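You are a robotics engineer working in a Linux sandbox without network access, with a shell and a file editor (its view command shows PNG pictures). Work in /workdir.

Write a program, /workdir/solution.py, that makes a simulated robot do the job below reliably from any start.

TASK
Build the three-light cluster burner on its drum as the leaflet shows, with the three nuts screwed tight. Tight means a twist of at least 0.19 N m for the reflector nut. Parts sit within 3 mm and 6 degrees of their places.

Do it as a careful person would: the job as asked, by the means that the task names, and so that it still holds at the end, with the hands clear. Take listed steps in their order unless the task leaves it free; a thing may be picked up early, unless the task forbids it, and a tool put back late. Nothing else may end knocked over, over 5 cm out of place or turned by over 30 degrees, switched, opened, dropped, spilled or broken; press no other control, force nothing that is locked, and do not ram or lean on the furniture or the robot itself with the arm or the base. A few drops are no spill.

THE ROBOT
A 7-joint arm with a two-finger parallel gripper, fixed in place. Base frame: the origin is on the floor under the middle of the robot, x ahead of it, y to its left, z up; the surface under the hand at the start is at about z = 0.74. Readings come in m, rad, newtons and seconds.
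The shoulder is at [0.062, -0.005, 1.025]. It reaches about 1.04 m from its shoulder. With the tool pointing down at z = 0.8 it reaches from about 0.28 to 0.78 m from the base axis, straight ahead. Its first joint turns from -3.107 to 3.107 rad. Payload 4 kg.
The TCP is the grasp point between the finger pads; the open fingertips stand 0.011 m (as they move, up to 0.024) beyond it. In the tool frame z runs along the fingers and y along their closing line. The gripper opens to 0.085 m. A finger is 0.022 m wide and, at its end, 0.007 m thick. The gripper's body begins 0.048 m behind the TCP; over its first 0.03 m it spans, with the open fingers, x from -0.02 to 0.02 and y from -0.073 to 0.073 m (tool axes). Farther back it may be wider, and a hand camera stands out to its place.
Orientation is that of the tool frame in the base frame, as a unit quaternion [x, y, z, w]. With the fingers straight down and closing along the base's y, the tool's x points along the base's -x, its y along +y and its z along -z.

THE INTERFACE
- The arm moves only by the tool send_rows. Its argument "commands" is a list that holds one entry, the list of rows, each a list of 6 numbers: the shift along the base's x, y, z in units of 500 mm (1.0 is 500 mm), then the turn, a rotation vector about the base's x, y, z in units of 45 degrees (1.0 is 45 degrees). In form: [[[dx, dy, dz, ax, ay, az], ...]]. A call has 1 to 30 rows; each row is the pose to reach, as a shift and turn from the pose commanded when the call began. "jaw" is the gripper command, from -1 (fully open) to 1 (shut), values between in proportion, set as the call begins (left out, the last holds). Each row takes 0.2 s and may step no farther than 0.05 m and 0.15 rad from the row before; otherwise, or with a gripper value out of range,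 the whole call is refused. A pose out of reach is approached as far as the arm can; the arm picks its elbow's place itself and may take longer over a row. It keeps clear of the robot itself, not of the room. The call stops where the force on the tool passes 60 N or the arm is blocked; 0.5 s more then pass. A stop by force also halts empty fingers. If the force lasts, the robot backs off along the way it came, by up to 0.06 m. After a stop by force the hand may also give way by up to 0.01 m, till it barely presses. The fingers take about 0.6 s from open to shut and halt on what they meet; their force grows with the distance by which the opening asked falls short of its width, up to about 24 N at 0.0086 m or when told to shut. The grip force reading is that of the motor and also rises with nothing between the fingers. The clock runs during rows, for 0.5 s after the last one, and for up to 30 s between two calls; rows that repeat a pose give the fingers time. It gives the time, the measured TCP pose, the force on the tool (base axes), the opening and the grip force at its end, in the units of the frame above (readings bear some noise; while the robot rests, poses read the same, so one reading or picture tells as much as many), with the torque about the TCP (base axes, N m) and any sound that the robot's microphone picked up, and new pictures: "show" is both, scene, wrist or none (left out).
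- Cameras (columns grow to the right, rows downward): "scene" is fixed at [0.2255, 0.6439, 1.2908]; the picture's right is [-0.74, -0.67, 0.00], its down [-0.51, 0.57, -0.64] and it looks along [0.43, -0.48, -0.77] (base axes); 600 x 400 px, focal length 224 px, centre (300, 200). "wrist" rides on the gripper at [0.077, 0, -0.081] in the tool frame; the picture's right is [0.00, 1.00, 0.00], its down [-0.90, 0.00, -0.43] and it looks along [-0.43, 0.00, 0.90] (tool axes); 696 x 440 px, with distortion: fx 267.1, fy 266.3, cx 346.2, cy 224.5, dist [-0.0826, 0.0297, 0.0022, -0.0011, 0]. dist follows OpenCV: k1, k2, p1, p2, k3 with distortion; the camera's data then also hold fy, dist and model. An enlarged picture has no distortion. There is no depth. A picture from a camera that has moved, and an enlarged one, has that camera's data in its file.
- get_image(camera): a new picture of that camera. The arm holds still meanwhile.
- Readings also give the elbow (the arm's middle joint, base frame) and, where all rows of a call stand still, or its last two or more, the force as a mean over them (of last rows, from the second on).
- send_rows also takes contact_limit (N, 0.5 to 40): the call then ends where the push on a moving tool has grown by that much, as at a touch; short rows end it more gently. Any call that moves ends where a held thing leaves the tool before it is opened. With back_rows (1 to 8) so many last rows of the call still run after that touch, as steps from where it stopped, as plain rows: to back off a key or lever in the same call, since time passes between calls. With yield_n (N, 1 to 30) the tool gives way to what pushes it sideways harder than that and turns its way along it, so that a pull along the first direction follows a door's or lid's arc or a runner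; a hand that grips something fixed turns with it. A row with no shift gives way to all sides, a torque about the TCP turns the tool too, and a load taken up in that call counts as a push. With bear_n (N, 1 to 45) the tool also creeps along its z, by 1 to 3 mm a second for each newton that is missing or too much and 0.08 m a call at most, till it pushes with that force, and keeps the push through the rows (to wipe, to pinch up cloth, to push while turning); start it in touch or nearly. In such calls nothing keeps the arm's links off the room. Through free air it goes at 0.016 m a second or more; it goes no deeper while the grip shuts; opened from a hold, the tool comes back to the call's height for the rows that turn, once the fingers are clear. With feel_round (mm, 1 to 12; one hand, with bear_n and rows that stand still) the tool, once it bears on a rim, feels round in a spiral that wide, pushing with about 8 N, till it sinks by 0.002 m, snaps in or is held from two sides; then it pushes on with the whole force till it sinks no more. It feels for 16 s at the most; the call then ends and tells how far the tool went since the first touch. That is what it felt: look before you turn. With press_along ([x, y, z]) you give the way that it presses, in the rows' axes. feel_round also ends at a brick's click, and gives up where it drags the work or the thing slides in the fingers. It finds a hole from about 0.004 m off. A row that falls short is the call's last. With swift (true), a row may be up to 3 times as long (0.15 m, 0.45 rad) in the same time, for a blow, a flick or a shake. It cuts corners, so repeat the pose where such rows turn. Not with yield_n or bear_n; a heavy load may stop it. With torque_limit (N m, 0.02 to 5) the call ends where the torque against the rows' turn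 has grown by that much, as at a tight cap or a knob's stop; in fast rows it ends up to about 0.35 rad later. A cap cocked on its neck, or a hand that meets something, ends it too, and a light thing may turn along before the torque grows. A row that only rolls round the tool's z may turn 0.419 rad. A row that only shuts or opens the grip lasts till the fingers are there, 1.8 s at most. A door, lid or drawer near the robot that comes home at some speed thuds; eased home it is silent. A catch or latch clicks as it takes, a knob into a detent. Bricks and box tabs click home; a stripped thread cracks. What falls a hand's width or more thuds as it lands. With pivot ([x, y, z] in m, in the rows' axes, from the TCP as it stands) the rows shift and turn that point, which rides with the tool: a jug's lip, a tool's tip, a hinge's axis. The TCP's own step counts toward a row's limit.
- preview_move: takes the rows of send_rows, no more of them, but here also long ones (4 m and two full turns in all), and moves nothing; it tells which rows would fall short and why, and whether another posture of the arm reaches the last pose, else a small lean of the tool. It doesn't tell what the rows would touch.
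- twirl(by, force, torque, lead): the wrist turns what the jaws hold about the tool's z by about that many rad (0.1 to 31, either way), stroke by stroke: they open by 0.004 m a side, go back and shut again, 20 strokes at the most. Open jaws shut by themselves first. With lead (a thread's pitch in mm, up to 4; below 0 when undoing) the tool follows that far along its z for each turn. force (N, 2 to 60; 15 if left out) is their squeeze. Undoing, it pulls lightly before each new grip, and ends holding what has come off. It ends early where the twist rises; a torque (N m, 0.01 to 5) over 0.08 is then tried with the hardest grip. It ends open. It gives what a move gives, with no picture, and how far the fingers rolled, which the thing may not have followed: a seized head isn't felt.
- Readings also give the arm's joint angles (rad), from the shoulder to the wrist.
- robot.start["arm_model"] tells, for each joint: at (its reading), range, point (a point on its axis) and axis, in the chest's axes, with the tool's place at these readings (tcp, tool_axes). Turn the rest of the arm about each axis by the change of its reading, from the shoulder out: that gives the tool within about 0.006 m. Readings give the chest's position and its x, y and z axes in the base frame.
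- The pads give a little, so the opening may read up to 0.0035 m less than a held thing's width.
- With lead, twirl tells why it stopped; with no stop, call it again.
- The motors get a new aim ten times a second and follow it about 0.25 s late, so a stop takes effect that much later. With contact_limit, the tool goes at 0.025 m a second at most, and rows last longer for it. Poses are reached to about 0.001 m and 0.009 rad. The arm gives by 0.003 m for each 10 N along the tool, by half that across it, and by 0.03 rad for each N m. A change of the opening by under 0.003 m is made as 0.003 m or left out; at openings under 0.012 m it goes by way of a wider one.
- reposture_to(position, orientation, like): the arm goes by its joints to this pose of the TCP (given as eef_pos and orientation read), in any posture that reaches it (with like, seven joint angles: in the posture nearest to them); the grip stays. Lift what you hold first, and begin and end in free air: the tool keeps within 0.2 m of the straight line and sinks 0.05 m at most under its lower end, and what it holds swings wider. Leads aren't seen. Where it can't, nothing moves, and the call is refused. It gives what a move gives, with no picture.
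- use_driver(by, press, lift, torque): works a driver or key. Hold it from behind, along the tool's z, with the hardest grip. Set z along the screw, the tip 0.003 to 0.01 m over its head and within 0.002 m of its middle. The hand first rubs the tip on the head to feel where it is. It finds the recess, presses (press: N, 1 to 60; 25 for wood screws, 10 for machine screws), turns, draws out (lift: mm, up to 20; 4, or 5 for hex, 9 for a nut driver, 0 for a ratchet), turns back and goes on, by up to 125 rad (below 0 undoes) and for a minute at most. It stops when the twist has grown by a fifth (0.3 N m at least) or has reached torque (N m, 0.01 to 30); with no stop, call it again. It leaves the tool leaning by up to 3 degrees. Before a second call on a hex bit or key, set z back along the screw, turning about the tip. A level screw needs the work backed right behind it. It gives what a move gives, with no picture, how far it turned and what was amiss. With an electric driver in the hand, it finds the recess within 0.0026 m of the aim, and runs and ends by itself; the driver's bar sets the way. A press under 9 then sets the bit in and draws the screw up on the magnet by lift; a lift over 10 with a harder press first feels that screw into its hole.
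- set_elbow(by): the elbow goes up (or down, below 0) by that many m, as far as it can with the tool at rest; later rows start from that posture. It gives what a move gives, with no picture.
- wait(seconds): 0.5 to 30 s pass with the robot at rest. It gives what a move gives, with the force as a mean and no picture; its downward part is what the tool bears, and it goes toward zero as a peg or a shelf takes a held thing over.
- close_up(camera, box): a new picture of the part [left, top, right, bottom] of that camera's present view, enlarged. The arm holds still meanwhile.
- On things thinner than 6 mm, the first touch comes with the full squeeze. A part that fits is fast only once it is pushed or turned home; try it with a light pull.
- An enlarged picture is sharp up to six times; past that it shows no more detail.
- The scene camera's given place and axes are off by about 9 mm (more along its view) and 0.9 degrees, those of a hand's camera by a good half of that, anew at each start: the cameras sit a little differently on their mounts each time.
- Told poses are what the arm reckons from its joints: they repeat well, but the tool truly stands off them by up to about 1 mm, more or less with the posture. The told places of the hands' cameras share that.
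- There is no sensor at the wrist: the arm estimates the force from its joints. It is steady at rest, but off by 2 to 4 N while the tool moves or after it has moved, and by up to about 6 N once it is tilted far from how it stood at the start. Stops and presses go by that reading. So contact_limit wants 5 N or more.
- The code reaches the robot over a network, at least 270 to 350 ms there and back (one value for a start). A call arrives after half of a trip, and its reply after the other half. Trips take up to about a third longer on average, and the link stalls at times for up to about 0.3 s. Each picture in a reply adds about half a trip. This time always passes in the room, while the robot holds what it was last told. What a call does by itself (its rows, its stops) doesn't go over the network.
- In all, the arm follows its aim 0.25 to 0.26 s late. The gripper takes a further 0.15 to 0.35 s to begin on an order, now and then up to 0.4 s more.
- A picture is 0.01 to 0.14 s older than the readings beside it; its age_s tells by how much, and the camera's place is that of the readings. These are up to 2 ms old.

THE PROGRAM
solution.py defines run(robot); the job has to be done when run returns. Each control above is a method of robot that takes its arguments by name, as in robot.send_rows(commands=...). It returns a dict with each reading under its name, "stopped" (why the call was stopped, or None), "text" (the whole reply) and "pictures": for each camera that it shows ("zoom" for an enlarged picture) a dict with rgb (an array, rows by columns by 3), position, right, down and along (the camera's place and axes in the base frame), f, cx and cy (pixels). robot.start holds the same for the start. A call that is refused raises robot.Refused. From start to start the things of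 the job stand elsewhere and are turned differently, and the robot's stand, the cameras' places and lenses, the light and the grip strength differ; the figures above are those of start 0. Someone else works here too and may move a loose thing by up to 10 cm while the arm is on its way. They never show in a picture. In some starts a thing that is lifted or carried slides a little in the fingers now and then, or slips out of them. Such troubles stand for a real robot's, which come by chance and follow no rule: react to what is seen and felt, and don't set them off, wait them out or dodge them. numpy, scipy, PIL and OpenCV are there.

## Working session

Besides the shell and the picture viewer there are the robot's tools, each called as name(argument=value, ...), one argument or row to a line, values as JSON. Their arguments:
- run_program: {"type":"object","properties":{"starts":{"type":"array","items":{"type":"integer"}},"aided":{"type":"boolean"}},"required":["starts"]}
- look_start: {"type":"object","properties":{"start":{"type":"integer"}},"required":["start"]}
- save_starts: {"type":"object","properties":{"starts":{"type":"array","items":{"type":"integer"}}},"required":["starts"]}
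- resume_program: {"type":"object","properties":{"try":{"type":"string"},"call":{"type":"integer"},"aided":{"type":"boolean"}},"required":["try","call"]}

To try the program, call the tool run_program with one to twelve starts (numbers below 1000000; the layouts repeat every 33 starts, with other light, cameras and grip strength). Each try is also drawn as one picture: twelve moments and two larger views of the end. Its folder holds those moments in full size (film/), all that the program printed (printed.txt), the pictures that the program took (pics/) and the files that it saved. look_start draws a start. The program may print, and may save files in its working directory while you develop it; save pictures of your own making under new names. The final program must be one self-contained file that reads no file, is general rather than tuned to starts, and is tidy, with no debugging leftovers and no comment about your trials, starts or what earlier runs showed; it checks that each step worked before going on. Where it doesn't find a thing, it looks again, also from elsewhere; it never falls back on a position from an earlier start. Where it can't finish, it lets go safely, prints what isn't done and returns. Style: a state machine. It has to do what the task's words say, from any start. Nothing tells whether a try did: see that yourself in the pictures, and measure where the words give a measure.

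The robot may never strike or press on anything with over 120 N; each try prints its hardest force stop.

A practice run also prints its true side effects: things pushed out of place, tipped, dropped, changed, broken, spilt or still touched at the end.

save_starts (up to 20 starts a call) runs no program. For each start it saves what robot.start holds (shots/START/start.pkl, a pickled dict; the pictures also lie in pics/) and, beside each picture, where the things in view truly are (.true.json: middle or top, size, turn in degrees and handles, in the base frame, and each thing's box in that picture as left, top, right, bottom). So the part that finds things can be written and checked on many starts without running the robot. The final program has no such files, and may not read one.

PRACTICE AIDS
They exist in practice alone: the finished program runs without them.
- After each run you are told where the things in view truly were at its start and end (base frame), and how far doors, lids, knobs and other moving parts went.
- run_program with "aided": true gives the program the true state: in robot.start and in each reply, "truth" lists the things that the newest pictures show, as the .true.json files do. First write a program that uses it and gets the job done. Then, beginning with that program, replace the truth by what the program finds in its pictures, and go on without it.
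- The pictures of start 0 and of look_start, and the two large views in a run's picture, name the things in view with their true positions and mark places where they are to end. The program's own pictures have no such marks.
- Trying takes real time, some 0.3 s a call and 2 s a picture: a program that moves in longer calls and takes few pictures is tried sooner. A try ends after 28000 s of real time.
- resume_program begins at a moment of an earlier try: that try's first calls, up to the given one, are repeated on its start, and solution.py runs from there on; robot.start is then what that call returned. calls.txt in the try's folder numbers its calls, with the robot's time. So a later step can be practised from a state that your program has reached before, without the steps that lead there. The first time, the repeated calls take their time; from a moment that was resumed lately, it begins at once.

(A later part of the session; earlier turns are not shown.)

View /workdir/tmp/ends_057.png

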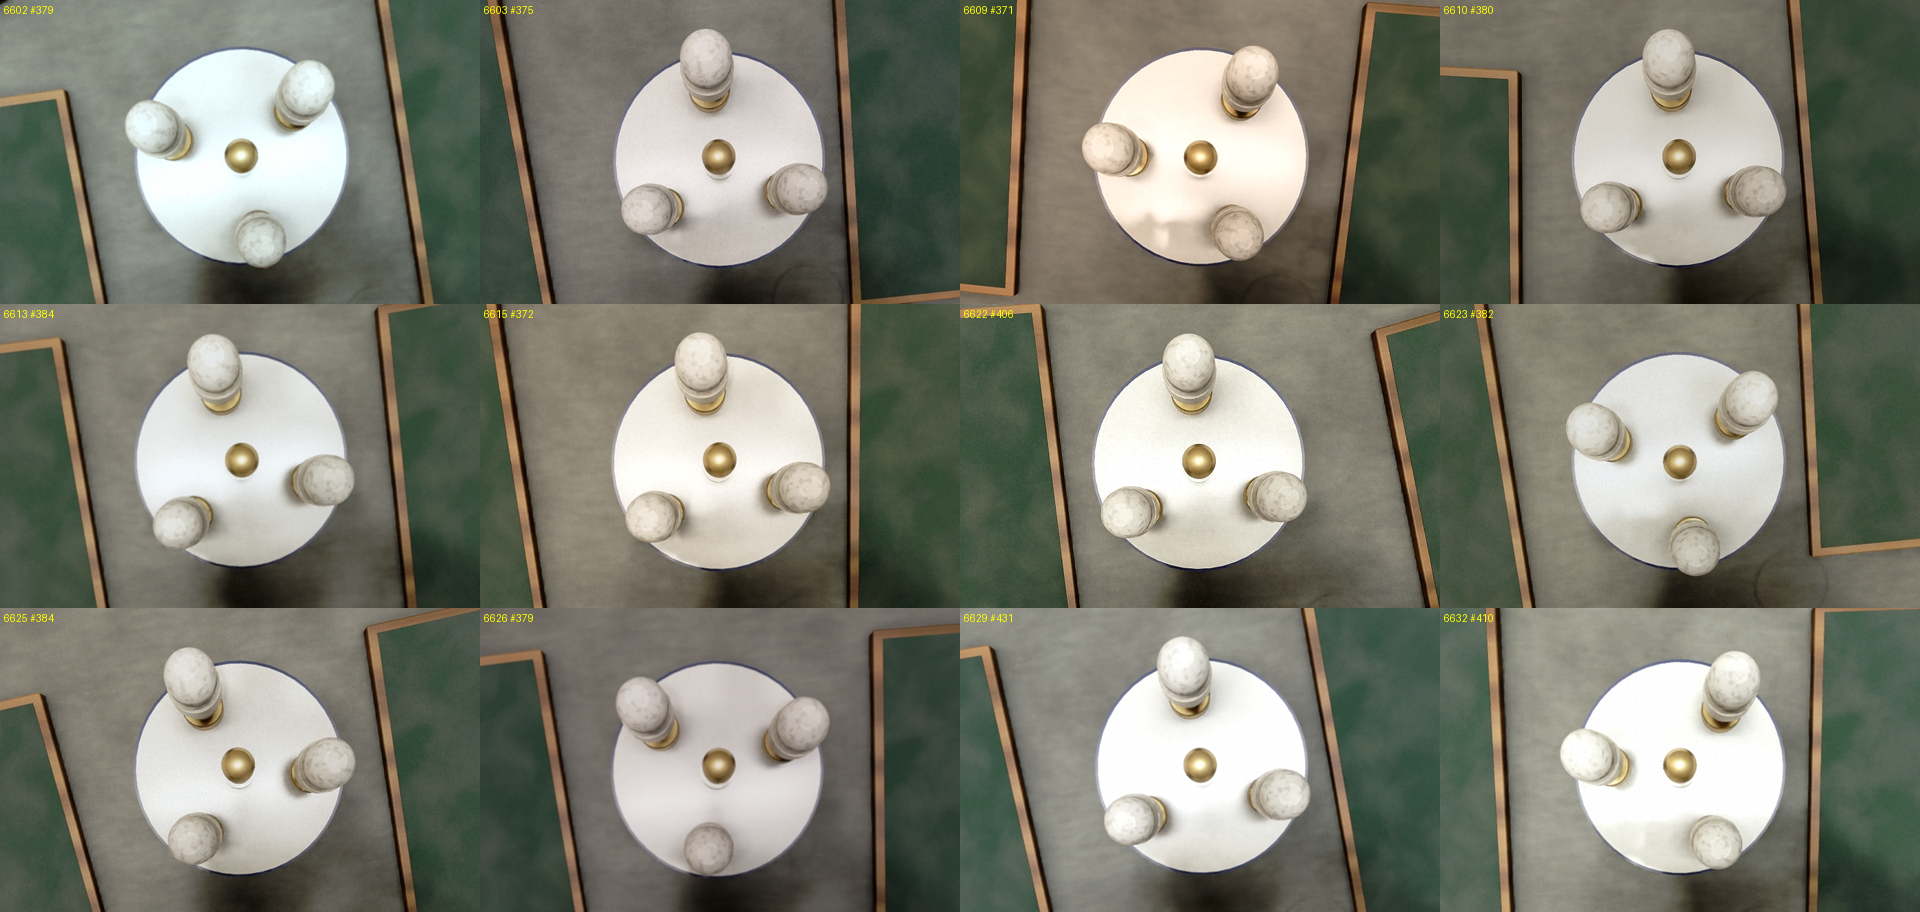

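View /workdir/tmp/set_6622.png

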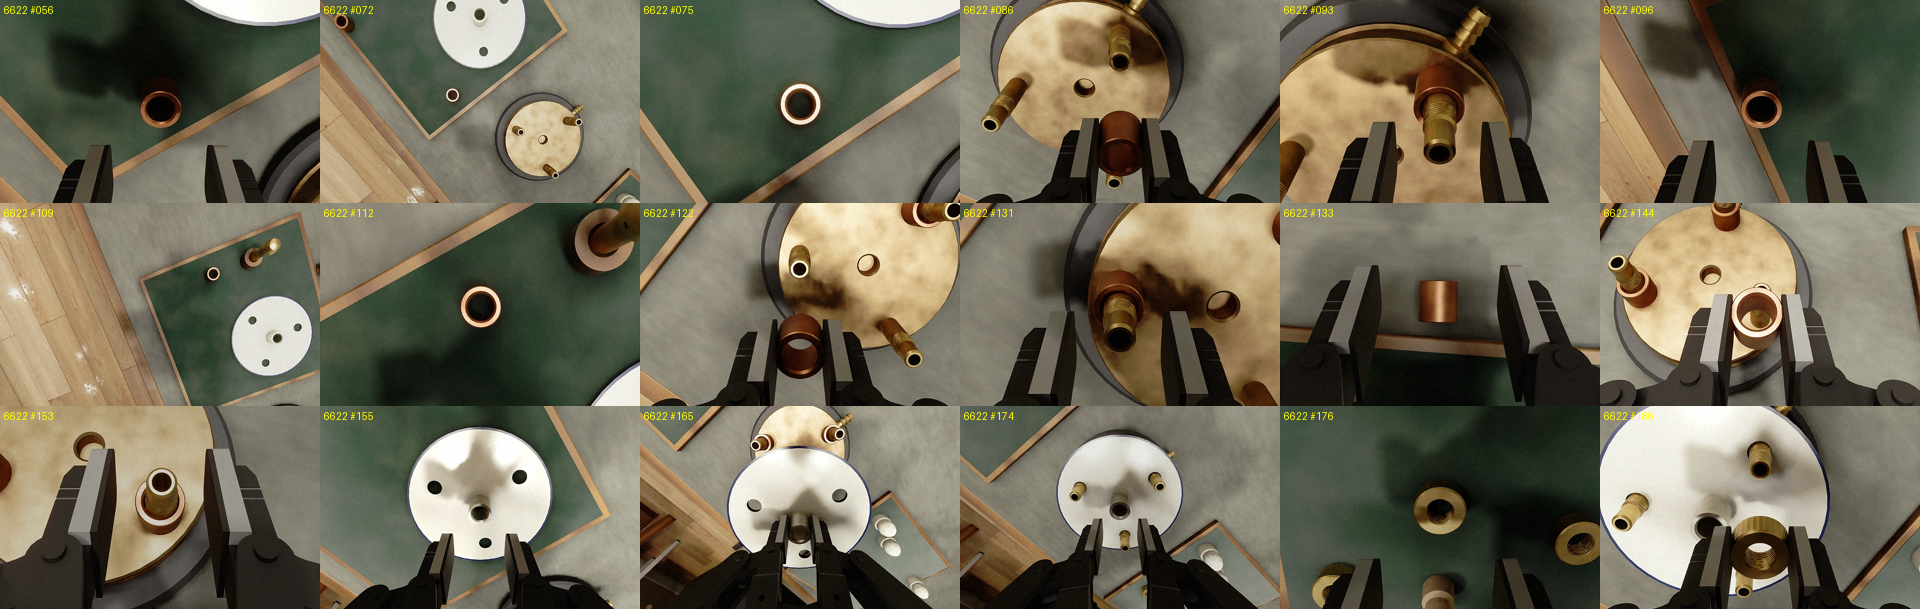

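View /workdir/tmp/set_6632.png

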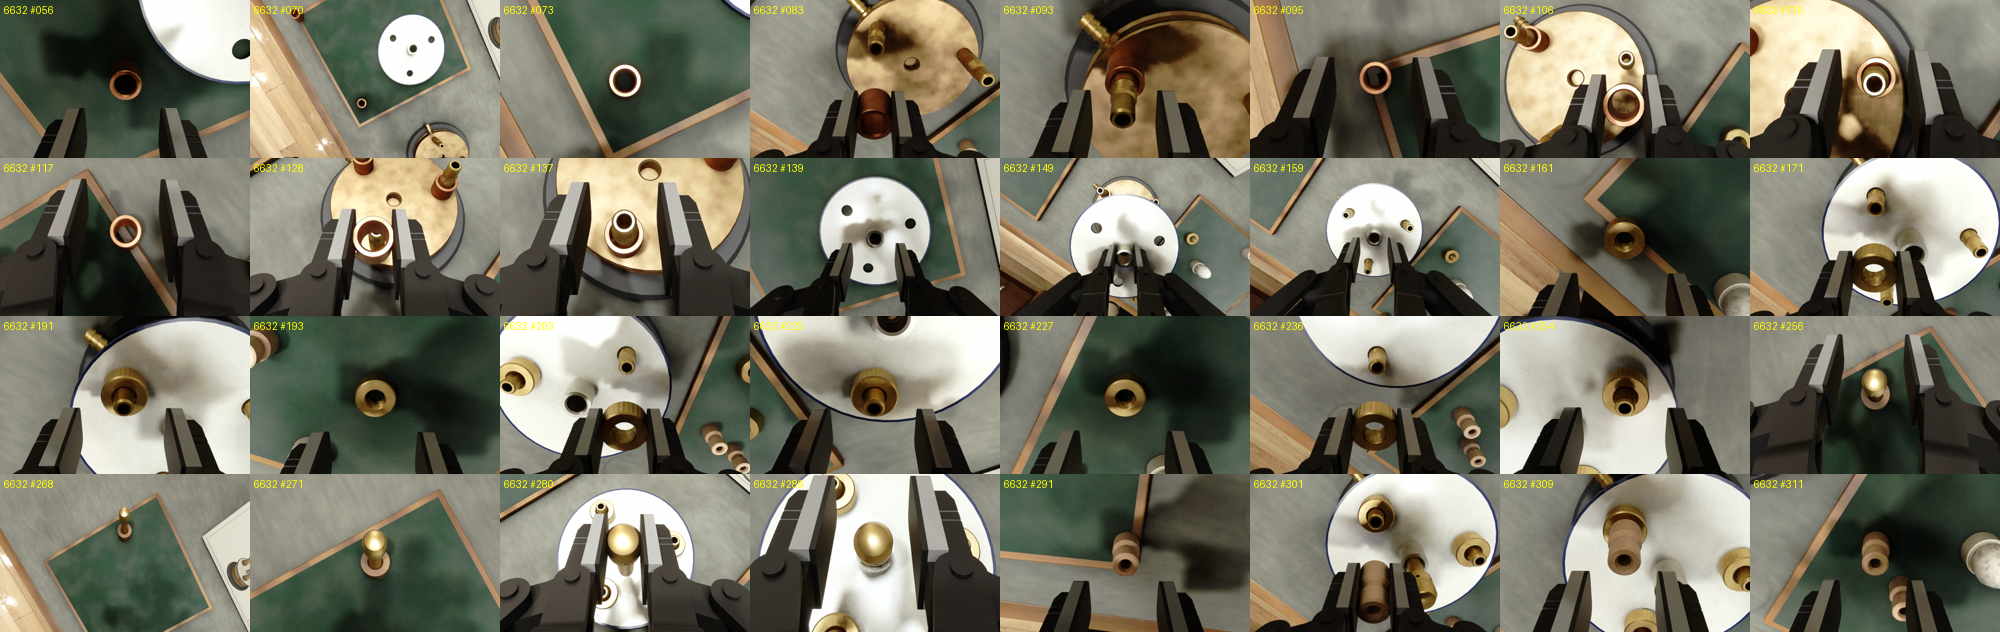

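View /workdir/tmp/set_6629.png

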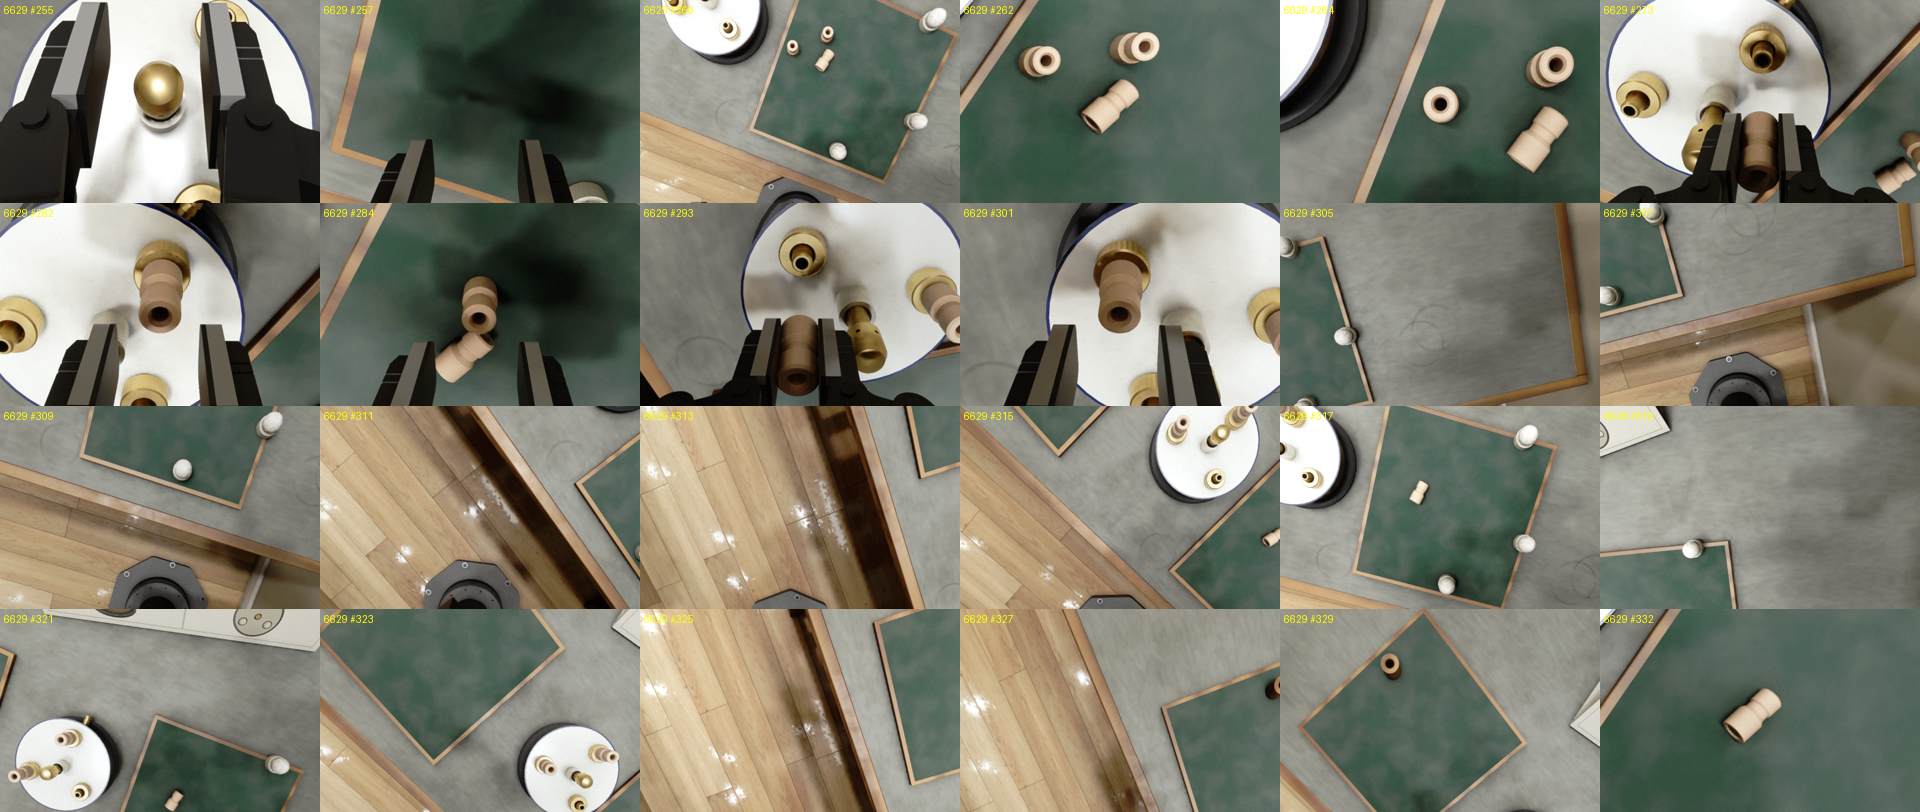

